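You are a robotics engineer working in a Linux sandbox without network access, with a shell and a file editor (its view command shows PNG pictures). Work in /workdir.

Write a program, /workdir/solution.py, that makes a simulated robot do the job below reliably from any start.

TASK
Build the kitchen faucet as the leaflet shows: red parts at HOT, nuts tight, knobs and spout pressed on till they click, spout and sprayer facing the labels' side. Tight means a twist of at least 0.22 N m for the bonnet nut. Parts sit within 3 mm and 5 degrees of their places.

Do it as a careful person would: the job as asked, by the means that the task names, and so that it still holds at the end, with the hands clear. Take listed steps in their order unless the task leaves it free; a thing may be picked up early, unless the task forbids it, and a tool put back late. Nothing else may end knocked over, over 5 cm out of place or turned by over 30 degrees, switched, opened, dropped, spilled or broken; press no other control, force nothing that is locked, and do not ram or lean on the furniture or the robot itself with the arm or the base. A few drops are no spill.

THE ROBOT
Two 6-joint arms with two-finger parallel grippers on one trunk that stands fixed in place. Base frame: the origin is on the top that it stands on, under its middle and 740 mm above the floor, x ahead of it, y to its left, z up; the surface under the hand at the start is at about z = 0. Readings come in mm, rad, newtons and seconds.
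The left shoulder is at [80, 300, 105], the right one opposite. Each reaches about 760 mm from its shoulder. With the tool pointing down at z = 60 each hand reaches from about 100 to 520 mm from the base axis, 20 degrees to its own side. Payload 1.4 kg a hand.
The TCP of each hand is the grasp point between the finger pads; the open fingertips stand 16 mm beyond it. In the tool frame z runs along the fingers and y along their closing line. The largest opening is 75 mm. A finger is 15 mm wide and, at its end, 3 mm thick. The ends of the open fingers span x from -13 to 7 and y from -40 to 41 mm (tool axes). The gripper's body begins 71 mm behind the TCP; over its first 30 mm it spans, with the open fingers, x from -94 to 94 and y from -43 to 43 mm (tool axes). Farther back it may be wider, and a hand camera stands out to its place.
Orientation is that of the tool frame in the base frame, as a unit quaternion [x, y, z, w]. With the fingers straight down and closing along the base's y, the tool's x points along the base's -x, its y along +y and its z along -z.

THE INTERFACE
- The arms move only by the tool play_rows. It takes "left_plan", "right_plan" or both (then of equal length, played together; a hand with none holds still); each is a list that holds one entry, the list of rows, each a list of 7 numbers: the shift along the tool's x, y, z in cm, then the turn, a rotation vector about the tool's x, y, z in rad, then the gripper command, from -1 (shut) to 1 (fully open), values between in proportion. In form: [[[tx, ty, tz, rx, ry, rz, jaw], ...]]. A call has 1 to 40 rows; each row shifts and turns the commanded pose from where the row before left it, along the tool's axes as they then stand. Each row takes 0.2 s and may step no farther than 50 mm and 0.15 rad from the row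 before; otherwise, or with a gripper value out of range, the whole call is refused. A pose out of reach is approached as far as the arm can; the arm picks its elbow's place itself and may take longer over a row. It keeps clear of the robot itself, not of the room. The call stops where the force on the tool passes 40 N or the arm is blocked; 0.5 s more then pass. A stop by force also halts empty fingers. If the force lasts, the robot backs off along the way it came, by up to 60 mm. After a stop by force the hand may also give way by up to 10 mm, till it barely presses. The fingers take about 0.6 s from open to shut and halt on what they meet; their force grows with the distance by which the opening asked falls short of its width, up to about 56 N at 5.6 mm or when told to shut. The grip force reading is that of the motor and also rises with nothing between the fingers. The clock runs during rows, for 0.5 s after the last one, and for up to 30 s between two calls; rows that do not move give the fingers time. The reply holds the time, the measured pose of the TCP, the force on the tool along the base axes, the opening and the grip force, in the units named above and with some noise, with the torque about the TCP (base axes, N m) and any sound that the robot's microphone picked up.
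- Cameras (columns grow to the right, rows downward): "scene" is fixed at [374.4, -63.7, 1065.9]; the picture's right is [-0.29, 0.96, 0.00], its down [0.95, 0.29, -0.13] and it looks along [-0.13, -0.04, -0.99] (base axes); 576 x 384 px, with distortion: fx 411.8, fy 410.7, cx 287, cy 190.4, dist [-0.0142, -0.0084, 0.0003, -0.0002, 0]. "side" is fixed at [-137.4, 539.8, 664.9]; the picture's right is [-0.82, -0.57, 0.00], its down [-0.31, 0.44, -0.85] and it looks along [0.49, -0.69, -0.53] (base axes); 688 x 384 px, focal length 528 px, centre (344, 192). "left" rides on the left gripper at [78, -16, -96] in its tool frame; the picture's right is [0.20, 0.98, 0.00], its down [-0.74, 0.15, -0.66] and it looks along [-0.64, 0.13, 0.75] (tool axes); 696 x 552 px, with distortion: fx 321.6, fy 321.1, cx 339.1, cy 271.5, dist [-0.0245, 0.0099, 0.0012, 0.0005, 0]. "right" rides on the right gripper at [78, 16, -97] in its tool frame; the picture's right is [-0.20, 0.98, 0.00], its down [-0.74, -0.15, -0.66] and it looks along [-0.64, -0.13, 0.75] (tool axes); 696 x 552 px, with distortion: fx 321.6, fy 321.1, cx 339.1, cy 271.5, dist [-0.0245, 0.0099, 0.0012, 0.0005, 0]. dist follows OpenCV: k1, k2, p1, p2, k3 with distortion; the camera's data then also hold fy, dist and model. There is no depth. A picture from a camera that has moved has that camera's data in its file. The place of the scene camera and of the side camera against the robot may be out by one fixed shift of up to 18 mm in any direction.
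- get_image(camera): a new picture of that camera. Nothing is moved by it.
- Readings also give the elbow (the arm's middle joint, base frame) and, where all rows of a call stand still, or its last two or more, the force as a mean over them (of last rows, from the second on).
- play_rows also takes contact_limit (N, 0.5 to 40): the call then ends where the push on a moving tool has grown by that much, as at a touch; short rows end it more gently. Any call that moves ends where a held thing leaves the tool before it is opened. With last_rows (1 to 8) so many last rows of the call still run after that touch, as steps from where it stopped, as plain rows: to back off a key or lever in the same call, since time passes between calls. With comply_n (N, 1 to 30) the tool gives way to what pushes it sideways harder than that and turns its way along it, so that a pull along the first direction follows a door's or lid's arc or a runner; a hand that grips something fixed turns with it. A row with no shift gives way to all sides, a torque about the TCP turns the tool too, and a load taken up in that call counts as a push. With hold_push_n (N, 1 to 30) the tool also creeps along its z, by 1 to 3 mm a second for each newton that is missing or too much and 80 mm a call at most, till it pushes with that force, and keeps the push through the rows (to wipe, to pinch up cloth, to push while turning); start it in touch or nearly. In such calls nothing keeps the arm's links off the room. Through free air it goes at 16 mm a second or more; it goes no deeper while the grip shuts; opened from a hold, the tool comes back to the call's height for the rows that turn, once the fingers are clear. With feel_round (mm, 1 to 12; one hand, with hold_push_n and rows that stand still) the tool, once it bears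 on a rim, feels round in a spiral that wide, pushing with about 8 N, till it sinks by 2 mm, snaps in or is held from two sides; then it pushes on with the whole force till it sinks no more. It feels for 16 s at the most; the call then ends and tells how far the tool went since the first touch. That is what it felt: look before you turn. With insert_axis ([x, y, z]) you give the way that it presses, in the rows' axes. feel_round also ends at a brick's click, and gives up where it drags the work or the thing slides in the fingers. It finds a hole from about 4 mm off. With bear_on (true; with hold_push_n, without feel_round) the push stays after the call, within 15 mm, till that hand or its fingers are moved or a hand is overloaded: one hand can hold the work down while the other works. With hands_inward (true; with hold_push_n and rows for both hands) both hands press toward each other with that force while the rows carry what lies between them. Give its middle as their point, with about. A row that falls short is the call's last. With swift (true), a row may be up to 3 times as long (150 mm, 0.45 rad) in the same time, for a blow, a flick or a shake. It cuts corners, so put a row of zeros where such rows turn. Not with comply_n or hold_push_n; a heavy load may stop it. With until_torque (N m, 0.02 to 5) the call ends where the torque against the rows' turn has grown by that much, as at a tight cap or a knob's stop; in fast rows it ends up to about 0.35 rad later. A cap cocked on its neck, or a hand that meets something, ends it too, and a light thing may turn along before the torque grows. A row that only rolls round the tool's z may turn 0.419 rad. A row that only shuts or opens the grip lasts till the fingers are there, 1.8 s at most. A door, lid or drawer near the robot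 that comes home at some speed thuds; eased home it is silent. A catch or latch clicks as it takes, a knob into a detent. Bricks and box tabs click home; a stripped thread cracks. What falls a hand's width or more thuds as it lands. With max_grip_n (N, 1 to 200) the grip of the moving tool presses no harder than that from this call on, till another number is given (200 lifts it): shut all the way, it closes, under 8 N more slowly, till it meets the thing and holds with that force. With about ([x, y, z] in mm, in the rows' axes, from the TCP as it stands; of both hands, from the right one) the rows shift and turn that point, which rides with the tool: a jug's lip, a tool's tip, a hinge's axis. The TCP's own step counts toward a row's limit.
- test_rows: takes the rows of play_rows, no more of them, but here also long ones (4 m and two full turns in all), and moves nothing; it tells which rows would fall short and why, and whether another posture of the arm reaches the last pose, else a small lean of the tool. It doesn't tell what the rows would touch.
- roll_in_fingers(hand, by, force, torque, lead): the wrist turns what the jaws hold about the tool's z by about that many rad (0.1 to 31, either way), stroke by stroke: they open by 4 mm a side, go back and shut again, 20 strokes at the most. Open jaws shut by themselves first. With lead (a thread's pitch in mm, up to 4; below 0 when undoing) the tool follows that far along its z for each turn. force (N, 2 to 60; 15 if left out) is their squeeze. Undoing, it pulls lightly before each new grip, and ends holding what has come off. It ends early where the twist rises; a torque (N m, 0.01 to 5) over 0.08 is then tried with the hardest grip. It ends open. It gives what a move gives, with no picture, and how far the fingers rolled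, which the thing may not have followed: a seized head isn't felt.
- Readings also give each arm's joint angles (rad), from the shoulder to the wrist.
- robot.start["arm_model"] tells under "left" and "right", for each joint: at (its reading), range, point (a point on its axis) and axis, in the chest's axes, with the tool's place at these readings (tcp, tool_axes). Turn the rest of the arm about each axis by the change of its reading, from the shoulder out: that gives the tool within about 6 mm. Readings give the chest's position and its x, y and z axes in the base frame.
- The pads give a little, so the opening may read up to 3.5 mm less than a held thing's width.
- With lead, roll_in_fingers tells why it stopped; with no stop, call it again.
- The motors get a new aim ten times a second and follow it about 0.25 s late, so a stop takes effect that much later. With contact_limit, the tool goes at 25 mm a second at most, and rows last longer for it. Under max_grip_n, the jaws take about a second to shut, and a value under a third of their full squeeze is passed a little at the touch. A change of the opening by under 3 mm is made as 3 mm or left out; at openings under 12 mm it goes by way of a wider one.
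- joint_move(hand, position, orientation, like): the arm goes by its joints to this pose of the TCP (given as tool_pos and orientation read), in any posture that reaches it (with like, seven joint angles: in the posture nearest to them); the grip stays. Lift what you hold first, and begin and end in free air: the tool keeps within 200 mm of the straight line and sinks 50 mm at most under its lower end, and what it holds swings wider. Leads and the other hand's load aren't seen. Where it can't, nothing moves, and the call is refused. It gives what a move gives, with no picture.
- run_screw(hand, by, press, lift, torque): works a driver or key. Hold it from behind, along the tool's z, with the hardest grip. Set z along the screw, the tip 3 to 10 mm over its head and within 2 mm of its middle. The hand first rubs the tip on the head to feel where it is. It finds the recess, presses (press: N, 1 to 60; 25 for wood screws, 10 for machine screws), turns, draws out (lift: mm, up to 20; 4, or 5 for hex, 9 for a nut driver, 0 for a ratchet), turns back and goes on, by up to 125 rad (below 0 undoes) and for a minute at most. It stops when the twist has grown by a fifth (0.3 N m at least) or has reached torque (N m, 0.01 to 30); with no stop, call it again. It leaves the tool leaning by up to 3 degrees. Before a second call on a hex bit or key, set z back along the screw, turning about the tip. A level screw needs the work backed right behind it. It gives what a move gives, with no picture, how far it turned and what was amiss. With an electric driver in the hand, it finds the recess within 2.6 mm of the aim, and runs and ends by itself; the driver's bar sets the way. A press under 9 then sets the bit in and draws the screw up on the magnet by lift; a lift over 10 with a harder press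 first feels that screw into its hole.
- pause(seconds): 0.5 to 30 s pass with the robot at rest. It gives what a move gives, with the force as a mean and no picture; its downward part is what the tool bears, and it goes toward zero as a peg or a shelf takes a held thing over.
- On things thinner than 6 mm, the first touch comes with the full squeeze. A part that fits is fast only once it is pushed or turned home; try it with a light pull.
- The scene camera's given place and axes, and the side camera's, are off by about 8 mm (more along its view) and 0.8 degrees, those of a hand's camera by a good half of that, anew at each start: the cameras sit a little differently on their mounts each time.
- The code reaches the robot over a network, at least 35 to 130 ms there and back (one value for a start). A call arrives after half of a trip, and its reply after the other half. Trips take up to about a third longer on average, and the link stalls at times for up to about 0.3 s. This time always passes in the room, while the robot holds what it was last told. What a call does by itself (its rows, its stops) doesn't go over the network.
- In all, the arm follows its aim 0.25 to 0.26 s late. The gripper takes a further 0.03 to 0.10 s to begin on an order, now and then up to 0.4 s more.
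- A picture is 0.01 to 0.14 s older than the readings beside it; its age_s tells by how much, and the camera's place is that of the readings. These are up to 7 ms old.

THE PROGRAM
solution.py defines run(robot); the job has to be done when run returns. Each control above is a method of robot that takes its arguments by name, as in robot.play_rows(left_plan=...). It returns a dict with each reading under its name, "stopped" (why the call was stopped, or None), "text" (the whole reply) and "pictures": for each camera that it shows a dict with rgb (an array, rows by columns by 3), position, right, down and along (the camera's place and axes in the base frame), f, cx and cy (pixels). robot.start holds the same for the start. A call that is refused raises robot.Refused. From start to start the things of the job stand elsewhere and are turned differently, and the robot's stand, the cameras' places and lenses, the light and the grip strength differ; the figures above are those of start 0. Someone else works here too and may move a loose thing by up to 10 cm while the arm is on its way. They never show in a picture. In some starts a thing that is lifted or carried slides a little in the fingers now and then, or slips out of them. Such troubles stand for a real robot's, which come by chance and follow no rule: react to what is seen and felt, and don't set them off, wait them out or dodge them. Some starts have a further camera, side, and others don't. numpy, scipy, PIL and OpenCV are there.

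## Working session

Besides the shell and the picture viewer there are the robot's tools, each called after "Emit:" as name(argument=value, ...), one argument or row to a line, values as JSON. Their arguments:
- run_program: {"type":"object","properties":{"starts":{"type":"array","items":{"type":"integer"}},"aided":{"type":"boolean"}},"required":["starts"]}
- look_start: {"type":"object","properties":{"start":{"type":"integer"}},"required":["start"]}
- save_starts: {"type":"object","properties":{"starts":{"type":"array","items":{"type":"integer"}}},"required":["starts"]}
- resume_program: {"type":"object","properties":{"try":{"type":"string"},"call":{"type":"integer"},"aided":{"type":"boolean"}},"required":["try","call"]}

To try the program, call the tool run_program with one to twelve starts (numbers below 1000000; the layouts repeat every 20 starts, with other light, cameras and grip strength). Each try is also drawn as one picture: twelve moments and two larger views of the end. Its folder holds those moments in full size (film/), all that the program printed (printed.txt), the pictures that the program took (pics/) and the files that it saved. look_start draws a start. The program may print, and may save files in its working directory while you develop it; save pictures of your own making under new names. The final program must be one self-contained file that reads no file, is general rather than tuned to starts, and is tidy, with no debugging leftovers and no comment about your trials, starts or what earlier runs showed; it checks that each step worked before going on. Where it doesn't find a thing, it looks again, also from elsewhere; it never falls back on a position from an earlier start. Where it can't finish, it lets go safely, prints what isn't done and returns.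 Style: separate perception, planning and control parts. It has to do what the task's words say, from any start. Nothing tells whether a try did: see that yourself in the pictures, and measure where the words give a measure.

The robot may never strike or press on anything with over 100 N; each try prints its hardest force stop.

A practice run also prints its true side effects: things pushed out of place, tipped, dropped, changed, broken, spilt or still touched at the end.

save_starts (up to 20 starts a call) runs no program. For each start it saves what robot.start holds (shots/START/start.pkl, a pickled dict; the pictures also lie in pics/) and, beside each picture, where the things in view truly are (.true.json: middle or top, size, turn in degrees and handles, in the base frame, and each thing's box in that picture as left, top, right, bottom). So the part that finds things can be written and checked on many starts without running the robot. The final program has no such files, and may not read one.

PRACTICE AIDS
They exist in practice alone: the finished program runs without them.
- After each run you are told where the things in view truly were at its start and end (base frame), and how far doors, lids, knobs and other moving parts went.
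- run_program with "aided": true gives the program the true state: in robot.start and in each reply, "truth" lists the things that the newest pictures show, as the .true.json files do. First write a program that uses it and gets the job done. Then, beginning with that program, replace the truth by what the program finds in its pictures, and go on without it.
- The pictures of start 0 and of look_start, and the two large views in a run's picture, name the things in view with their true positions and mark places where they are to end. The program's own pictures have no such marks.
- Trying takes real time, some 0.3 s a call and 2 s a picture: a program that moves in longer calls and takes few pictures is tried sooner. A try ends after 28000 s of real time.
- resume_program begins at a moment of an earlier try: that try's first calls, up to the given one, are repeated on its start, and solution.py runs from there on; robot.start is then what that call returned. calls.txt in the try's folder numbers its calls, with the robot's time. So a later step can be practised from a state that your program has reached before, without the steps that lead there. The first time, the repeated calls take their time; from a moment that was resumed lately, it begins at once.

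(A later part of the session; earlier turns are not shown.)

```bash
cd /workdir && wc -l src/*.py dev/*.py && cat solution.py && cat runs/025_start5/log.txt | head -150
```

```text
    16 src/00_head.py
   102 src/10_geometry.py
   200 src/15_solids.py
    68 src/20_kit.py
   170 src/22_arm_model.py
   108 src/30_view.py
   136 src/32_belief.py
   246 src/34_world.py
   199 src/36_find.py
   100 src/45_parts.py
   175 src/50_plan.py
   131 src/60_arm.py
   313 src/70_job.py
     7 dev/crop.py
    75 dev/dbg.py
    44 dev/ex.py
    39 dev/hx.py
    58 dev/kin.py
    26 dev/kit.py
  1964 dev/lib.py
    86 dev/sfm.py
    37 dev/shapefit.py
    74 dev/shapefit2.py
    18 dev/sv.py
    15 dev/tags.py
    20 dev/viz.py
    51 dev/x1.py
  4478 total
import sys; sys.path.insert(0,'/workdir/dev')
from dbg import *
def run(robot):
    B,i0=begin(robot)
    try:
        if not i0:
            B.survey()
            if B.world.frame(B.kit.nuts[0])[1,3]<B.world.frame(B.kit.nuts[1])[1,3]:
                a,b=B.kit.nuts;a.seat,b.seat=b.seat,a.seat
        for i,(step,part) in list(enumerate(B.steps()))[i0:]:
            checkpoint(B,i);log('STEP',i,step.__name__,part.name);step(part)
        for h in HANDS: B.park(h)
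        print('done',CUR['R'].last['clock'])
    except Exception as e:
        log(traceback.format_exc()[-900:]);print('failed',repr(e))
[31 51s]   find blue cartridge 0.39
[31 51s] stock body [374.9 -95.6] 0 | holder [393.1 -400.8] 87 | spout [448.1 -402.6] -93 | deck plate [256.6 -130.3] 6 | red knob [356.1 98.3] -0 | blue knob [278.0 95.1] 0 | side sprayer [252.9 -363.5] 5 | red cartridge [158.6 -86.4] 10 | blue cartridge [164.4 90.2] 166 | bonnet nut [238.4 184.5] 0 | bonnet nut [83.4 108.6] -0 | spout ring [170.0 -238.5] 0
[31 51s] STEP 0 seat deck plate
[31 51s]   route r [40, 21] 0.8s
[34 81s]    see r body 0.87/0.3 1.4mm 0.1d; red cartridge 0.80/0.9 0.3mm 0.4d; deck plate 0.84/0.7 0.4mm 0.1d
[34 81s]   route r [21] 0.0s
[37 84s]    see r red cartridge 0.81/0.6 0.7mm 0.1d; deck plate 0.85/0.7 0.2mm 0.1d
[38 86s]   felt [-0.3 0.0 0.8] [0.4 0.1 -0.4] F [-0.3, 0.5, 1.7]
[38 86s]  reached deck plate right cost 0.9 pitch 10 head 97 goal 0 miss [-0.3 0.0 0.8]
[39 87s]   gap 53.5 58.7
[41 89s]    see r deck plate 0.80/0.6 0.5mm 0.9d; red cartridge 0.85/1.0 0.6mm 0.4d
[41 89s]   route r [18, 22] 0.4s
[43 92s]    see r deck plate 0.79/0.6 0.7mm 0.3d
[45 95s]   settled x1 [0.8 0.2 0.8] [0.3 -0.4 -0.1]
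[46 95s]    see r deck plate 0.87/0.6 0.6mm 0.4d
[49 101s]   settled x3 [-0.3 0.2 -0.8] [-0.0 -0.1 0.0]
[50 101s]    see r deck plate 0.85/0.6 0.2mm 0.1d
[51 104s]   felt [0.4 0.7 2.2] [0.2 -0.4 0.0] F [1.6, -0.3, 2.2]
[52 105s]   bear 0 moved [-0.0 0.1 0.0] [-0.0 0.0 0.0] F [-0.1, 0.5, -0.9] T [0.04, -0.03, 0.03]
[57 109s]    see r body 0.88/0.4 0.5mm 0.1d; deck plate 0.88/0.6 2.0mm 0.5d
[57 109s]  confirm deck plate depth 0 [1.1 0.6 0.6 0.2]
[57 109s] STEP 1 seat red cartridge
[57 109s]   route r [20, 32] 0.3s
[59 112s]    see r red cartridge 0.75/1.0 0.3mm 0.1d
[59 112s]   route r [23] 0.0s
[62 117s]   settled x1 [0.2 -1.2 -0.2] [-0.0 -0.0 0.1]
[63 117s]    see r red cartridge 0.78/1.0 0.7mm 0.4d
[64 118s]   felt [-0.8 0.7 0.0] [0.0 -0.1 0.3] F [0.9, 0.4, 1.1]
[64 118s]  reached red cartridge right cost 0.4 pitch 20 head 85 goal 0 miss [-0.8 0.7 0.0]
[65 120s]   gap 10.8 58.7
[67 121s]    see r red cartridge 0.79/0.7 0.6mm 1.6d
[67 121s]   route r [16] 0.4s
[69 124s]    see r red cartridge 0.82/0.7 0.1mm 0.3d; body 0.73/0.2 1.6mm 0.2d; red knob 0.87/1.0 0.5mm 0.1d; blue knob 0.89/1.0 0.3mm 0.1d
[71 128s]   settled x1 [-0.0 0.2 -2.5] [-0.2 0.1 0.0]
[72 128s]    see r red cartridge 0.80/0.7 0.1mm 0.3d; deck plate 0.78/0.3 1.8mm 0.4d; red knob 0.86/0.9 0.6mm 0.1d; blue knob 0.88/1.0 0.5mm 0.1d
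[75 134s]   settled x3 [-0.5 -0.2 -0.2] [-0.1 0.1 0.1]
[76 134s]    see r red cartridge 0.80/0.7 0.1mm 0.1d; deck plate 0.76/0.3 0.4mm 0.1d; red knob 0.87/0.9 0.2mm 0.1d; blue knob 0.89/1.0 0.3mm 0.0d
[79 141s]   settled x3 [-1.5 -0.6 1.0] [0.0 0.1 0.2]
[80 143s]   >> stopped in row 5 (right hand): the force on the tool changed by as much as was asked; the commanded pose now lies on the row's line, as far along as the tool got
[81 144s]   felt [0.0 -0.2 6.5] [0.5 -0.5 0.1] F [2.4, 2.6, 4.5]
[83 149s]   felt [0.1 -0.1 6.6] [0.5 -0.7 -0.1] F [3.2, 2.0, 3.3]
[85 153s]   felt [0.2 0.3 6.6] [0.3 -0.5 0.0] F [1.1, 1.7, 3.4]
[87 159s]   felt [0.0 0.3 6.6] [0.2 -0.5 -0.1] F [0.6, 1.6, 3.2]
[90 164s]   settled x2 [-0.7 -0.3 1.4] [0.0 -0.1 -0.1]
[91 164s]    see r red cartridge 0.77/0.7 0.1mm 0.2d; deck plate 0.78/0.3 0.6mm 0.1d; red knob 0.88/0.9 0.2mm 0.1d; blue knob 0.87/1.0 0.2mm 0.0d
[94 171s]   settled x3 [-0.5 0.4 0.9] [0.1 -0.1 0.1]
[95 171s]    see r red cartridge 0.81/0.7 0.1mm 0.2d; deck plate 0.75/0.3 0.3mm 0.1d; red knob 0.88/0.9 0.4mm 0.1d; blue knob 0.86/1.0 0.3mm 0.1d
[96 173s]   settled x1 [0.2 -0.3 0.6] [0.2 -0.0 0.0]
[97 175s]   >> stopped in row 5 (right hand): the force on the tool changed by as much as was asked; the commanded pose now lies on the row's line, as far along as the tool got
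[98 177s]   >> stopped in row 1 (right hand): the force on the tool changed by as much as was asked; the commanded pose now lies on the row's line, as far along as the tool got
[98 177s]   felt [0.3 -0.0 6.7] [0.6 -0.4 0.1] F [-0.4, -0.1, -0.1]
[100 181s]   felt [0.5 -0.1 6.4] [0.3 -0.5 -0.3] F [0.2, 0.6, 3.9]
[102 186s]   felt [0.5 -0.1 6.5] [0.7 -0.7 -0.3] F [0.4, 1.8, 5.5]
[104 192s]   felt [0.9 -0.4 6.5] [0.5 -0.6 -0.2] F [2.3, 0.5, 6.0]
[106 193s]    see r red cartridge 0.80/0.7 0.0mm 0.0d; deck plate 0.75/0.3 0.4mm 0.1d; red knob 0.86/0.9 0.0mm 0.2d; blue knob 0.87/1.0 0.1mm 0.0d
[108 197s]   settled x2 [0.3 -0.0 0.8] [0.1 -0.3 0.0]
[109 197s]    see r red cartridge 0.81/0.7 0.0mm 0.1d; deck plate 0.75/0.3 0.2mm 0.0d; red knob 0.86/0.9 0.2mm 0.1d; blue knob 0.86/1.0 0.2mm 0.0d
[110 200s]   felt [0.2 0.2 6.4] [0.5 -0.4 -0.0] F [0.9, 1.1, 4.9]
[112 205s]   felt [0.7 -0.2 6.7] [0.5 -0.3 -0.3] F [2.3, 1.5, 4.6]
[114 209s]   felt [0.8 -0.3 6.4] [0.3 -0.3 -0.1] F [0.9, -0.4, 4.7]
[116 215s]   felt [0.6 -0.1 6.7] [0.3 -0.5 -0.4] F [0.2, 1.7, 4.6]
[116 215s] Traceback (most recent call last):
  File "solution.py", line 11, in run
    checkpoint(B,i);log('STEP',i,step.__name__,part.name);step(part)
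                                                          ~~~~^^^^^^
  File "/workdir/dev/lib.py", line 1887, in seat
    self.set_down(arm, part, body, goals, extra)
    ~~~~~~~~~~~~~^^^^^^^^^^^^^^^^^^^^^^^^^^^^^^^
  File "/workdir/dev/lib.py", line 1812, in set_down
    raise Mishap(f"the {part.name} does not go into its place")
lib.Mishap: the red cartridge does not go into its place
```

```bash
cd /workdir && cat src/70_job.py
```

```text
# ======================================================================================
# Control: looking, taking and setting down
# ======================================================================================

class Handler:
    """Moves parts with whichever arm suits, one arm at a time."""
    HOLD_DOUBT = np.array([1.5, 0.6, 1.5, 1.2 * DEG, 2 * DEG, 1.5 * DEG])

    def __init__(self, robot, kit):
        self.world, self.kit = World(robot.start), kit
        self.arms = {hand: Arm(robot, self.world, hand) for hand in HANDS}
        self.finder, self.planner = Finder(self.world, kit), Planner(self.world)
        self.surveys, self.stale = 0, True

    def travel(self, arm, goal, opening=None):
        opening = arm.opening if opening is None else opening
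        postures, rooms = zip(*Space(self.world, arm.hand).route(goal, max(arm.gap(), opening)))
        if min(rooms) < -8:
            raise Mishap("there is no free way")
        arm.opening = opening
        arm.follow(postures, [np.clip(15 + room, 15, 45) for room in rooms])

    def park(self, hand):
        if np.abs(self.world.joints(hand) - parked(hand)).max() > 0.1:
            self.travel(self.arms[hand], parked(hand), None if self.world.held_by(hand) else FULL_GAP)

    def use(self, hand):
        self.park(OTHER[hand])
        return self.arms[hand]

    def survey(self):
        """Looks over the whole table with both hands' cameras."""
        views, first = [], self.surveys == 0
        for hand in sorted(HANDS, key=lambda hand: np.abs(self.world.joints(hand) - parked(hand)).max() < 0.1):
            arm, postures, pictures = self.arms[hand], survey_postures(hand, self.surveys), []
            if first:
                arm.follow(raised(hand, self.world.joints(hand), (80, 160, 230)))
            else:
                self.travel(arm, postures[0], FULL_GAP)
            for posture in postures:
                arm.follow([posture])
                pictures.append(arm.picture())
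            if first:
                self.world.measure_mount(hand, pictures)
            views += [self.world.view(hand, picture) for picture in pictures]
        self.finder.take_stock(views)
        self.surveys, self.stale = self.surveys + 1, False

    def watch(self, arm, focus=None):
        """Takes a picture and measures what is held, the thing of interest and what is near the hand."""
        world, view, held = self.world, arm.look(), self.world.held_by(arm.hand)
        if held:
            self.refit(view, held, self.HOLD_DOUBT / 2, self.HOLD_DOUBT * [4, 1, 4, 2, 6, 3])
        for thing in sorted(world.things, key=lambda thing: (thing is not self.kit.body, thing.parent is None)):
            near = thing.shape.distance(carry(inverse(world.frame(thing)), arm.pose()[None, :3, 3]), 200)[0] < 170
            if near and thing not in (held, focus) and world.sight(view, thing) > 0.2:
                if thing.parent is None and thing is not self.kit.body:
                    world.belief.loosen(thing, doubt(1, 0, 0, 1))
                world.measure(view, thing)
        if focus:
            self.refit(view, focus, doubt(2, 0, 0, 2), doubt(12, 0.5, 0.5, 15))
        return view

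    def refit(self, view, thing, *spreads):
        """Measures a thing that has to be in a view, allowing it more and more to have moved."""
        for spread in spreads:
            self.world.belief.loosen(thing, spread)
            if self.world.measure(view, thing, 0.4, 4).support >= 0.4:
                return
        self.stale = True
        raise Mishap(f"the {thing.name} is not where it was")

    def over(self, arm, part, tool):
        """Postures that lead straight up from a pose of the tool until the fingers are clear of a part."""
        top = carry(self.world.frame(part), part.points)[:, 2].max()
        height = max(top + 18 - carry(tool, FINGER_TIP)[2], 30)
        return raised(arm.hand, arm.readings_for(tool), np.linspace(0, height, int(height / 30) + 2)[1:])

    def reach(self, part, plan, offset=np.eye(4)):
        """Brings the open jaws round a part as a plan chooses; the plan is made anew after a look from above."""
        def target():
            return self.world.frame(part) @ offset @ part.approaches[choice.grip]

        choice = plan()
        for _ in range(3):
            if not np.isfinite(choice.cost):
                raise Mishap(f"no hand gets at the {part.name}")
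            arm = self.use(choice.hand)
            self.travel(arm, self.over(arm, part, target())[-1], part.opening)
            self.watch(arm, part)
            before, fresh = target(), plan()
            choice = fresh if np.isfinite(fresh.cost) else choice
            if choice.hand == arm.hand and np.linalg.norm(difference(target(), before)[3:]) < 20 * DEG:
                break
        arm = self.use(choice.hand)
        way = self.over(arm, part, target())
        self.travel(arm, way[-1])
        for joints in way[-2::-1]:
            arm.line(self.world.tool(Posture(arm.hand, joints)))
        hover = self.world.tool(Posture(arm.hand, way[0])) @ inverse(target())
        arm.settle(hover @ target(), 1.5)
        self.watch(arm, part)
        arm.settle(hover @ target(), 1.2)
        self.planner.shunned.append((arm.hand, part, target()))
        if arm.feel_to(target()) > 4:
            raise Mishap(f"the fingers met something at the {part.name}")
        return arm, choice

    def close_on(self, arm, part, force=200.0):
        arm.set_opening(0, force)
        if abs(arm.gap() - part.width) > 4:
            raise Mishap(f"the jaws missed the {part.name}")

    def take(self, part, plan):
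        """Grips a part; from then on it rides with the hand."""
        arm, choice = self.reach(part, plan)
        self.close_on(arm, part)
        self.planner.shunned.pop()
        hold = inverse(arm.pose()) @ self.world.frame(part)
        self.world.put(part, shift(y=-(hold @ part.grips[choice.grip])[1, 3]) @ hold, self.HOLD_DOUBT, arm.hand)
        return arm, choice

    def lift(self, arm, part):
        arm.borne = part.weight
        arm.line(shift(z=part.rise) @ arm.pose(), 6.0)
        if abs(arm.gap() - part.width) > 4:
            raise Mishap(f"the {part.name} slipped out")
        self.watch(arm)

    def set_down(self, arm, part, parent, goals, extra=0.0):
        """Lowers the held part into the handiest of some poses on a parent; gives that pose."""
        world = self.world
        holds = inverse(world.seat(part))[None]
        costs = self.planner.placing_costs(arm.hand, part, holds, world.frame(parent) @ goals)[0] + extra
        if not np.isfinite(costs.min()):
            raise Mishap(f"the {part.name} can't be set down as it is held")
        goal = goals[costs.argmin()]

        def tool(height, error=np.eye(4)):
            return shift(z=height) @ world.frame(parent) @ goal @ error @ inverse(world.seat(part))

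        def height():
            return (inverse(world.frame(parent) @ goal) @ world.frame(part))[2, 3]

        self.travel(arm, raised(arm.hand, arm.readings_for(tool(part.entry + 8)), (0, 16))[-1])
        self.watch(arm)
        for _ in range(3):
            arm.line(tool(part.entry + 6))
            for tolerance in (1.2, 0.7):
                arm.settle(tool(part.entry + 6), tolerance)
                self.watch(arm)
            arm.settle(tool(part.entry + 6), 0.7)
            for radius in (0, 4, 6, 8):
                if radius:
                    arm.trace([tool(height(), error) for error in stirring(part, radius)], 3.0)
                arm.feel_to(tool(-2))
                if height() < 2:
                    return goal
        raise Mishap(f"the {part.name} does not go into its place")

    def let_go(self, arm, part, parent):
        """Leaves the held part on a parent, and draws the fingers up clear of it."""
        arm.borne = 0.0
        arm.bear_down(0.0)
        self.world.put(part, inverse(self.world.frame(parent)) @ self.world.frame(part),
                       doubt(1.5, 2, 2, 3) if parent else doubt(2, 0.05, 0.05, 3), parent)
        if parent is None:
            part.anchor = shift(*part.anchor[:2, 3]) @ spin(z=heading(part.anchor))
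        self.withdraw(arm, part)

    def withdraw(self, arm, part):
        arm.set_opening(part.parting)
        for joints in self.over(arm, part, arm.pose()):
            arm.line(self.world.tool(Posture(arm.hand, joints)), 10.0)
        arm.set_opening(FULL_GAP)
        self.watch(arm, part)


def stirring(part, radius):
    """Small errors of pose that lead a part round a circle and rock it about its axis, and back to the middle."""
    angles = np.linspace(0, 4 * np.pi, 17)
    sizes, rock = np.clip(np.sin(angles / 4) * 1.5, 0, 1), (radius - 2.5) / np.linalg.norm(part.points[:, :2], axis=1).max()
    return [shift(*(size * radius * np.array([np.cos(angle), np.sin(angle)]))) @ spin(z=rock * np.sin(angle / 2))
            for angle, size in zip(angles, sizes)]


# ======================================================================================
# The job
# ======================================================================================

class Builder(Handler):
    """Goes through the leaflet's steps, checking each, and trying it again where it failed."""
    TIGHT = 0.5

    def offset(self, part):
        """How far a part is off its seat: across and up in mm, leaning and turned in rad."""
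        error = inverse(self.world.frame(self.kit.body) @ part.seat) @ self.world.frame(part)
        return np.linalg.norm(error[:2, 3]), error[2, 3], tilt(error), wrap(heading(error), part.symmetry) if part.symmetry else 0.0

    def confirm(self, part, depth=0.0):
        """Checks that a part lies so deep in its seat; from then on it serves as a landmark."""
        across, up, lean, _ = self.offset(part)
        if across > 2.5 or abs(up + depth) > 2.5 or lean > 5 * DEG:
            raise Mishap(f"the {part.name} does not sit right")
        yaw = heading(inverse(self.world.frame(self.kit.body)) @ self.world.frame(part))
        self.world.put(part, part.seat @ shift(z=-depth) @ spin(z=yaw), doubt(0.4, 1, 0.5, 1.5), self.kit.body)

    def seat(self, part):
        """Brings a part onto its seat; by way of the table if no hand can do that at once."""
        world, planner, body = self.world, self.planner, self.kit.body
        goals, extra = part.seat @ part.turns, 0.0
        if not part.stands:
            goals, extra = part.seat @ np.array([spin(z=yaw) for yaw in YAWS]), (YAWS > 0) + 0.3 * np.abs(wrap(YAWS))

        def direct():
            return planner.carrying(part, world.frame(part), world.frame(body) @ goals, extra)

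        if part.stands and direct().cost > 5:
            spots = planner.table_spots(part, 8)
            onward = np.repeat([planner.carrying(part, spot, world.frame(body) @ goals).cost for spot in spots], len(part.turns))
            spots = (spots[:, None] @ part.turns).reshape(-1, 4, 4)

            def relay():
                return planner.carrying(part, world.frame(part), spots, onward)

            if len(spots) and relay().cost + 1 < direct().cost:
                arm, _ = self.take(part, relay)
                self.lift(arm, part)
                self.set_down(arm, part, None, spots, onward)
                self.let_go(arm, part, None)
        arm, _ = self.take(part, direct)
        self.lift(arm, part)
        arm.snapped = False
        self.set_down(arm, part, body, goals, extra)
        self.let_go(arm, part, body)
        self.confirm(part)

    def face(self, part):
        """Swivels a seated part until it faces the labels' side."""
        for _ in range(6):
            if abs(self.offset(part)[3]) < 2.5 * DEG:
                return
            arm, choice = self.take(part, lambda: self.planner.turning(part, self.world.frame(part), -self.offset(part)[3]))
            self.swivel(arm, self.world.frame(part), choice.goal, 0.08)
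            self.let_go(arm, part, self.kit.body)
            self.confirm(part)
        raise Mishap(f"the {part.name} does not face the labels' side")

    def swivel(self, arm, axis, angle, pace, push=0.0, **options):
        """Turns the tool about the z of a frame, by at most pace rad a row."""
        grip = inverse(axis) @ arm.pose()
        angles = np.linspace(0, angle, int(np.ceil(abs(angle) / pace)) + 1)[1:]
        return arm.trace([axis @ spin(z=yaw) @ grip for yaw in angles], push, **options)

    def tighten(self, nut):
        """Screws a nut down, stroke by stroke, until the twist shows it tight."""
        world = self.world
        nut.anchor = nut.seat
        offset = shift(z=0.5 - (nut.anchor[2, 3] - nut.seat[2, 3]) - self.kit.NUT_TRAVEL + 1)
        arm, choice = self.reach(nut, lambda: self.planner.turning(nut, world.frame(nut) @ offset, -210 * DEG), offset)
        self.planner.shunned.pop()
        axis = world.frame(self.kit.body) @ nut.seat
        start = world.frame(nut) @ offset @ nut.grips[choice.grip]

        def poses(first, last, pace):
            angles = np.linspace(first, last, int(np.ceil(abs(last - first) / pace)) + 1)[1:]
            return [axis @ spin(z=yaw) @ inverse(axis) @ start for yaw in angles]

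        def angle():
            return wrap(heading(inverse(axis) @ arm.pose() @ inverse(start) @ axis) - choice.goal / 2) + choice.goal / 2

        turned, tight = 0.0, False
        while turned < 12 * np.pi and not tight:
            self.close_on(arm, nut, 30.0)
            if not arm.trace(poses(0, choice.goal, 0.13), 1.5, until_torque=0.2):
                self.close_on(arm, nut)
                for pose_ in poses(angle(), choice.goal, 6 * DEG) if angle() > choice.goal else ():
                    arm.trace([pose_], 1.5)
                    tight = arm.twist() > self.TIGHT
                    if tight:
                        break
            turned -= angle()
            arm.bear_down(0.0)
            if not tight:
                arm.set_opening(nut.opening)
                arm.trace(poses(angle(), 0, 0.13) + [start])
        world.put(nut, nut.seat @ shift(z=-self.kit.NUT_TRAVEL), doubt(0.5, 3, 1, 0.1), self.kit.body)
        self.withdraw(arm, nut)
        self.confirm(nut, self.kit.NUT_TRAVEL)
        if not tight:
            raise Mishap("a bonnet nut does not get tight")

    def press(self, part):
        """Presses a seated part down, harder and harder, until it clicks."""
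        arm, _ = self.take(part, lambda: self.planner.pressing(part))
        arm.snapped = False
        for push in np.linspace(0, PRESS, 6)[1:]:
            if not arm.snapped:
                arm.bear_down(push)
        self.let_go(arm, part, self.kit.body)
        self.confirm(part, self.kit.SNAP_TRAVEL)
        if not arm.snapped:
            raise Mishap(f"the {part.name} does not click")

    def steps(self):
        kit = self.kit
        return ([(self.seat, part) for part in (kit.plate, *kit.cartridges)]
                + [(step, nut) for nut in kit.nuts for step in (self.seat, self.tighten)]
                + [(step, part) for part in kit.knobs for step in (self.seat, self.press)]
                + [(self.seat, kit.ring), (self.seat, kit.spout), (self.face, kit.spout), (self.press, kit.spout),
                   (self.face, kit.spout), (self.seat, kit.sprayer), (self.face, kit.sprayer)])
```

```bash
cd /workdir && cat src/00_head.py src/10_geometry.py src/15_solids.py src/20_kit.py
```

```text
"""Builds the kitchen faucet with a two-armed robot.

Sections: geometry, the models of the kit and the robot, perception, planning, control, the job.
Lengths are in mm and angles in rad; a pose is a 4 x 4 matrix.
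"""
import functools
from collections import namedtuple

import cv2
import numpy as np
from scipy import ndimage
from scipy.linalg import block_diag
from scipy.sparse.csgraph import dijkstra
from scipy.spatial import cKDTree
from scipy.spatial.transform import Rotation


# ======================================================================================
# Geometry
# ======================================================================================

DEG = np.pi / 180
UP = np.array([0.0, 0.0, 1.0])


def pose(position=(0, 0, 0), rotation=None):
    out = np.eye(4)
    out[:3, 3] = position
    if rotation is not None:
        out[:3, :3] = rotation
    return out


def turn(vector):
    return cv2.Rodrigues(np.asarray(vector, float))[0]


def turn_vector(rotation):
    return Rotation.from_matrix(rotation).as_rotvec()


def shift(x=0.0, y=0.0, z=0.0):
    return pose((x, y, z))


def spin(x=0.0, y=0.0, z=0.0):
    return pose(rotation=turn((x, y, z)))


def nudge(vector):
    """The pose of a shift (three numbers) and a turn (three more)."""
    return pose(vector[:3], turn(vector[3:6]))


def nudged(frame, vector):
    """The frame shifted and turned about its own origin, along its parent's axes."""
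    return pose(frame[:3, 3] + vector[:3], turn(vector[3:6]) @ frame[:3, :3])


def difference(a, b):
    """The vector v for which nudged(b, v) is a."""
    return np.r_[a[:3, 3] - b[:3, 3], turn_vector(a[:3, :3] @ b[:3, :3].T)]


def inverse(frame):
    return pose(-frame[:3, :3].T @ frame[:3, 3], frame[:3, :3].T)


def carry(frame, points):
    """The points moved by a frame, or by each of many frames."""
    return points @ np.swapaxes(frame[..., :3, :3], -1, -2) + (frame[:3, 3] if frame.ndim == 2 else frame[..., None, :3, 3])


def unit(vectors):
    return vectors / np.maximum(np.linalg.norm(vectors, axis=-1, keepdims=True), 1e-9)


def wrap(angle, period=2 * np.pi):
    return (angle + period / 2) % period - period / 2


def heading(frame):
    return np.arctan2(frame[1, 0], frame[0, 0])


def tilt(frame):
    return np.arccos(np.clip(frame[2, 2], -1, 1))


def along(a, b, spacing):
    """Evenly spaced points between a and b, with their direction."""
    a, b = np.asarray(a, float), np.asarray(b, float)
    count = max(1, round(np.linalg.norm(b - a) / spacing))
    share = (np.arange(count)[:, None] + 0.5) / count
    return a + share * (b - a), np.tile(unit(b - a), (count, 1))


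def lattice(axes):
    return np.stack(np.meshgrid(*axes, indexing="ij"), -1).reshape(-1, len(axes))


def scattered(points, count):
    """Some of the points, as far apart as they can be."""
    chosen, nearest = [0], np.full(len(points), np.inf)
    while len(chosen) < min(count, len(points)):
        nearest = np.minimum(nearest, np.linalg.norm(points - points[chosen[-1]], axis=1))
        chosen.append(nearest.argmax())
    return points[chosen]


def sample(image, pixels):
    """Bilinear lookup at an array of (column, row) places."""
    flat = np.asarray(pixels, np.float32).reshape(-1, 2)
    count = len(flat)
    grid = np.resize(flat, (max(1, -(-count // 512)), 512, 2))
    values = cv2.remap(image, grid, None, cv2.INTER_LINEAR, borderMode=cv2.BORDER_REPLICATE)
    return values.reshape((-1,) + image.shape[2:])[:count].reshape(pixels.shape[:-1] + image.shape[2:])


# ======================================================================================
# Solids: each gives its distance from points, its skin, its convex pieces and the edges seen from an eye
# ======================================================================================

BALL = unit(np.array([corner for corner in lattice([(-1, 0, 1)] * 3) if corner.any()], float))


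def ring_of(radius, height, spacing, centre=(0.0, 0.0)):
    angles = np.linspace(0, 2 * np.pi, max(6, round(2 * np.pi * radius / spacing)), endpoint=False)
    outward = np.c_[np.cos(angles), np.sin(angles), 0 * angles]
    return radius * outward + [centre[0], centre[1], height], outward


def stacked(pairs):
    pairs = list(pairs) + [(np.zeros((0, 3)),) * 2]
    return np.vstack([p for p, _ in pairs]), np.vstack([d for _, d in pairs])


class Lathe:
    """A solid of revolution about z. The (radius, height) corners run outward along its bottom, then up."""
    CELL, RIM = 0.25, 8.0

    def __init__(self, corners, colour, frame=np.eye(4)):
        self.corners, self.colour, self.frame = np.array(corners, float), colour, frame
        self.sides = np.roll(self.corners, -1, 0) - self.corners
        self.facing = unit(self.sides[:, ::-1] * [1, -1])
        self.on_axis = (self.corners[:, 0] == 0) & (self.sides[:, 0] == 0)
        self.low = np.array([0.0, self.corners[:, 1].min() - self.RIM])
        self.high = self.corners.max(0) + self.RIM
        self.field = None

    def signed_field(self):
        grid = np.stack(np.meshgrid(*[np.arange(a, b + self.CELL, self.CELL)
                                      for a, b in zip(self.low, self.high)]), -1)
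        nearest, within = np.full(grid.shape[:2], np.inf), np.zeros(grid.shape[:2], bool)
        for corner, side in zip(self.corners[~self.on_axis], self.sides[~self.on_axis]):
            offset = grid - corner
            share = np.clip(offset @ side / (side @ side), 0, 1)
            nearest = np.minimum(nearest, np.linalg.norm(offset - share[..., None] * side, axis=2))
            if side[1]:
                level = offset[..., 1] / side[1]
                within ^= ((offset[..., 1] < 0) != (offset[..., 1] < side[1])) & (offset[..., 0] < level * side[0])
        return np.where(within, -nearest, nearest).astype(np.float32)

    def distance(self, points):
        if self.field is None:
            self.field = self.signed_field()
        place = np.stack([np.hypot(points[..., 0], points[..., 1]), points[..., 2]], -1)
        held = np.clip(place, self.low, self.high)
        return sample(self.field, (held - self.low) / self.CELL) + np.linalg.norm(place - held, axis=-1)

    def skin(self, spacing):
        places = [along(c, c + s, spacing)[0] for c, s in zip(self.corners[~self.on_axis], self.sides[~self.on_axis])]
        return np.vstack([ring_of(r, z, spacing)[0] for r, z in np.vstack(places)])

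    def pieces(self):
        return [np.vstack([ring_of(r, z, 0.4 * r)[0] for r, z in self.corners if r])]

    def edges(self, eye, spacing):
        found, reach, bearing = [], np.hypot(eye[0], eye[1]) + 1e-6, np.arctan2(eye[1], eye[0])
        for k, (radius, height) in enumerate(self.corners):
            before, after = self.facing[k - 1], self.facing[k]
            if radius > 0:
                points, outward = ring_of(radius, height, spacing)
                sight = np.c_[np.sum((eye - points) * outward, 1), eye[2] - points[:, 2]]
                a, b = sight @ before > 0, sight @ after > 0
                convex = before[0] * after[1] - before[1] * after[0] > 0
                keep = (a != b) & convex | (a & b) & (before @ after < 0.6)
                found.append((points[keep], np.cross(UP, outward[keep])))
            if after[0] > 0.2:
                cosine = (radius - after[1] * (eye[2] - height) / after[0]) / reach
                for sign in (-1, 1) if abs(cosine) < 1 else ():
                    angle = bearing + sign * np.arccos(cosine)
                    ends = [(r * np.cos(angle), r * np.sin(angle), z)
                            for r, z in (self.corners[k], self.corners[k] + self.sides[k])]
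                    found.append(along(*ends, spacing))
        return stacked(found)


class Slab:
    """A box between two heights, with rounded upright corners and round holes (x, y, radius)."""
    SIGNS = np.array([[1, 1], [-1, 1], [-1, -1], [1, -1]])

    def __init__(self, x, y, z, colour, rounding=0.0, holes=(), frame=np.eye(4)):
        self.middle, self.half = np.mean([x, y, z], 1), np.ptp([x, y, z], axis=1) / 2
        self.z, self.colour, self.rounding, self.holes, self.frame = z, colour, rounding, holes, frame

    def distance(self, points):
        over = np.abs(points - self.middle) - self.half
        flat = over[..., :2] + self.rounding
        side = np.linalg.norm(np.maximum(flat, 0), axis=-1) + np.minimum(flat.max(-1), 0) - self.rounding
        for x, y, radius in self.holes:
            side = np.maximum(side, radius - np.hypot(points[..., 0] - x, points[..., 1] - y))
        both = np.stack([side, over[..., 2]], -1)
        return np.linalg.norm(np.maximum(both, 0), axis=-1) + np.minimum(both.max(-1), 0)

    def cores(self, height):
        return np.c_[self.middle[:2] + self.SIGNS * (self.half[:2] - self.rounding), [height] * 4]

    def border(self, height, spacing):
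        cores, found = self.cores(height), []
        for k, outward in enumerate(np.array([[0, 1, 0], [-1, 0, 0], [0, -1, 0], [1, 0, 0.0]])):
            found.append(along(*(cores[[k, (k + 1) % 4]] + self.rounding * outward), spacing))
            if self.rounding:
                points, outward = ring_of(self.rounding, height, spacing, cores[k])
                keep = np.all(outward[:, :2] * self.SIGNS[k] > 0, 1)
                found.append((points[keep], np.cross(UP, outward[keep])))
        return stacked(found)

    def skin(self, spacing):
        axes = [np.linspace(m - h, m + h, max(2, round(2 * h / spacing) + 1)) for m, h in zip(self.middle, self.half)]
        grid = np.stack(np.meshgrid(*axes), -1).reshape(-1, 3)
        return grid[np.abs(self.distance(grid)) < 0.01]

    def pieces(self):
        return [np.vstack([self.border(height, 2.0)[0] for height in self.z])]

    def edges(self, eye, spacing):
        found = [self.border(height, spacing) for height in self.z]
        if not self.rounding:
            found += [along(low, high, spacing) for low, high in zip(*map(self.cores, self.z))]
        for x, y, radius in self.holes:
            points, outward = ring_of(radius, self.z[int(eye[2] > self.middle[2])], spacing, (x, y))
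            found.append((points, np.cross(UP, outward)))
        return stacked(found)


class Tube:
    """A round tube along a line of points."""

    def __init__(self, line, radius, colour, frame=np.eye(4)):
        self.line, self.radius, self.colour, self.frame = np.array(line, float), radius, colour, frame

    def distance(self, points):
        nearest = np.full(points.shape[:-1], np.inf)
        for a, b in zip(self.line, self.line[1:]):
            share = np.clip((points - a) @ (b - a) / np.sum((b - a) ** 2), 0, 1)
            nearest = np.minimum(nearest, np.linalg.norm(points - a - share[..., None] * (b - a), axis=-1))
        return nearest - self.radius

    def core(self, spacing):
        return stacked(along(a, b, spacing) for a, b in zip(self.line, self.line[1:]))

    def skin(self, spacing):
        middles, directions = self.core(spacing)
        across = unit(np.cross(directions, [0.3, 1.0, 0.1]))
        return np.vstack([middles + self.radius * (c * across + s * np.cross(directions, across))
                          for c, s, _ in ring_of(self.radius, 0, spacing)[1]])

    def pieces(self):
        return [np.vstack([a + self.radius * BALL, b + self.radius * BALL]) for a, b in zip(self.line, self.line[1:])]

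    def edges(self, eye, spacing):
        middles, directions = self.core(spacing)
        sight = eye - middles
        sight -= np.sum(sight * directions, 1, keepdims=True) * directions
        cosine = np.minimum(self.radius / np.linalg.norm(sight, axis=1, keepdims=True), 1)
        across = unit(np.cross(directions, sight)) * np.sqrt(1 - cosine ** 2)
        return stacked((middles + self.radius * (cosine * unit(sight) + sign * across), directions) for sign in (-1, 1))


class Shape:
    """A rigid thing made of solids. The rough ones stand in the way, but their edges aren't relied on."""
    STEPS = np.r_[0.0, 0.6, 1.2, 2.0, np.geomspace(3, 200, 36)]

    def __init__(self, *exact, rough=()):
        self.exact, self.solids = exact, (*exact, *rough)
        self.inward = [inverse(s.frame) for s in self.solids]
        points = self.skin(6.0)
        self.middle = (points.min(0) + points.max(0)) / 2
        self.radius = np.linalg.norm(points - self.middle, axis=1).max() + 3
        self.box = points.min(0) - 3, points.max(0) + 3
        self.colours = sorted({solid.colour for solid in self.solids} - {None})
        self.pieces = [carry(solid.frame, piece) for solid in self.solids for piece in solid.pieces()]

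    def skin(self, spacing, colour=None):
        return np.vstack([carry(s.frame, s.skin(spacing)) for s in self.solids if colour in (None, s.colour)])

    def distance(self, points, limit=20.0, colour=None):
        """The signed distance of each point, or the limit where it is farther."""
        out = np.full(points.shape[:-1], float(limit))
        near = np.all((points > self.box[0] - limit) & (points < self.box[1] + limit), axis=-1)
        if near.any():
            out[near] = np.min([s.distance(carry(inward, points[near])) for s, inward in zip(self.solids, self.inward)
                                if colour in (None, s.colour)] + [out[near]], 0)
        return out

    def hides(self, points, eye, margin=-0.2):
        """Whether the shape stands between each point and the eye."""
        sight = eye - points
        steps = np.minimum(self.STEPS[:, None], np.linalg.norm(sight, axis=1))
        return (self.distance(points + steps[..., None] * unit(sight), max(margin, 0) + 1) < margin).any(0)

    def edges(self, eye, spacing):
        found = [(s.frame, s.edges(carry(inward, eye), spacing)) for s, inward in zip(self.exact, self.inward)]
        points, directions = stacked((carry(f, p), d @ f[:3, :3].T) for f, (p, d) in found)
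        keep = ~self.hides(points, eye)
        return points[keep], directions[keep]



# ======================================================================================
# The kit. The body's frame lies on the table under the middle socket; +y is HOT, the labels face -x.
# ======================================================================================

STONE_TOP, PLATE_TOP, SOCKET_TOP, GUIDE_TOP = 43.7, 68.2, 78.0, 58.0
VALVE_Y = {"red": 101.6, "blue": -101.6}
GUIDE_Y = -172.1


def socket(y):
    return Lathe([(0, STONE_TOP), (13.3, STONE_TOP), (13.3, 77.2), (12.5, SOCKET_TOP), (11, SOCKET_TOP), (10.2, 77.2),
                  (10.2, 52), (0, 52)], "brass", shift(y=y))


def cartridge(colour):
    return Shape(Lathe([(0, 0), (9.8, 0), (9.8, 25.5), (0, 25.5)], colour),
                 Slab((-1.9, 1.9), (-12.7, 12.7), (21, 25.3), colour),
                 Lathe([(0, 25.4), (5.9, 25.4), (5.9, 51.8), (4.8, 53.3), (0, 53.3)], "brass"))


def knob(colour):
    return Shape(Lathe([(6, 0), (19.9, 0), (23.6, 5.9), (23.8, 27.2), (22.5, 32.9), (18.9, 33.2), (0, 33.2), (0, 24),
                        (6, 24)], "white"),
                 Lathe([(0, 33), (18.9, 33), (18.8, 33.9), (0, 35.5)], colour))


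def arc_point(angle):
    """A point in the middle of the spout's arc, counted from the top of its riser."""
    return np.array([60 * (np.cos(angle) - 1), 0.0, 118 + 60 * np.sin(angle)])


def gooseneck():
    return Tube([(0, 0, 51), *map(arc_point, np.linspace(0, np.pi, 19)), (-120, 0, 114)], 9.4, "chrome")


BODY = Shape(Slab((-42, 42), (-205, 140), (24.4, STONE_TOP), "stone"),
             socket(0), *map(socket, VALVE_Y.values()),
             Lathe([(11, STONE_TOP), (20.9, STONE_TOP), (17, GUIDE_TOP), (13.4, GUIDE_TOP), (11, 54)], "chrome",
                   shift(y=GUIDE_Y)),
             *[Slab((-42.1, -41), (y - 20, y + 20), (26.7, 40.9), colour) for colour, y in VALVE_Y.items()],
             rough=[Slab((-6.5, 6.5), (-90, 90), (STONE_TOP, 56), "brass"),
                    *[Slab((-40, 40), (y - 15, y + 15), (0, 24.4), None) for y in (-135, 115)],
                    *[Slab((-62, 62), (y - 12, y + 12), (0, 5), None) for y in (-135, 115)]])
PLATE = Shape(Slab((-26.8, 26.8), (-129, 129), (0, 24.4), "chrome", 14, [(0, y, 14.3) for y in (-101.6, 0, 101.6)]))
NUT = Shape(Lathe([(13.5, 0), (17.2, 0), (17.2, 11), (16.9, 11.5), (6.6, 11.5), (6.6, 9), (13.5, 9)], "brass"))
RING = Shape(Lathe([(14.1, 0), (21.6, 0), (22, 8.3), (17.9, 14.6), (14.1, 14.6)], "chrome"))
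SPOUT = Shape(Lathe([(0, 0), (9.8, 0), (9.8, 24.5), (0, 24.5)], "brass"),
              Lathe([(0, 24.5), (13.2, 24.5), (13.2, 43.7), (9.7, 50.5), (0, 50.5)], "chrome"), gooseneck(),
              Lathe([(0, 103), (11, 103), (11, 118), (0, 118)], "chrome", shift(x=-120)))
SPRAYER_HEAD = shift(z=104.2) @ spin(y=79 * DEG)
SPRAYER = Shape(Lathe([(0, 0), (10.1, 0), (10.1, 28.4), (15, 28.4), (15, 33.9), (13.2, 39.8), (14.5, 101), (0, 101)],
                      "black"),
                Lathe([(0, -27.4), (16.7, -27.4), (12.5, 12.5), (0, 12.5)], "black", SPRAYER_HEAD),
                Slab((15, 18.2), (-4.9, 4.9), (61.3, 104.7), "chrome"))
HOLDER_HOLE, HOLDER_FLOOR = 55.0, 6.5
HOLDER = Shape(Slab((-35, 35), (-85, 85), (0, 29.5), "wood", 0, [(0, y, 11.2) for y in (-HOLDER_HOLE, HOLDER_HOLE)]))


class Rest:
    """A way for a shape to lie on the table."""

    def __init__(self, frame):
        self.frame = frame


UPRIGHT = Rest(np.eye(4))
```

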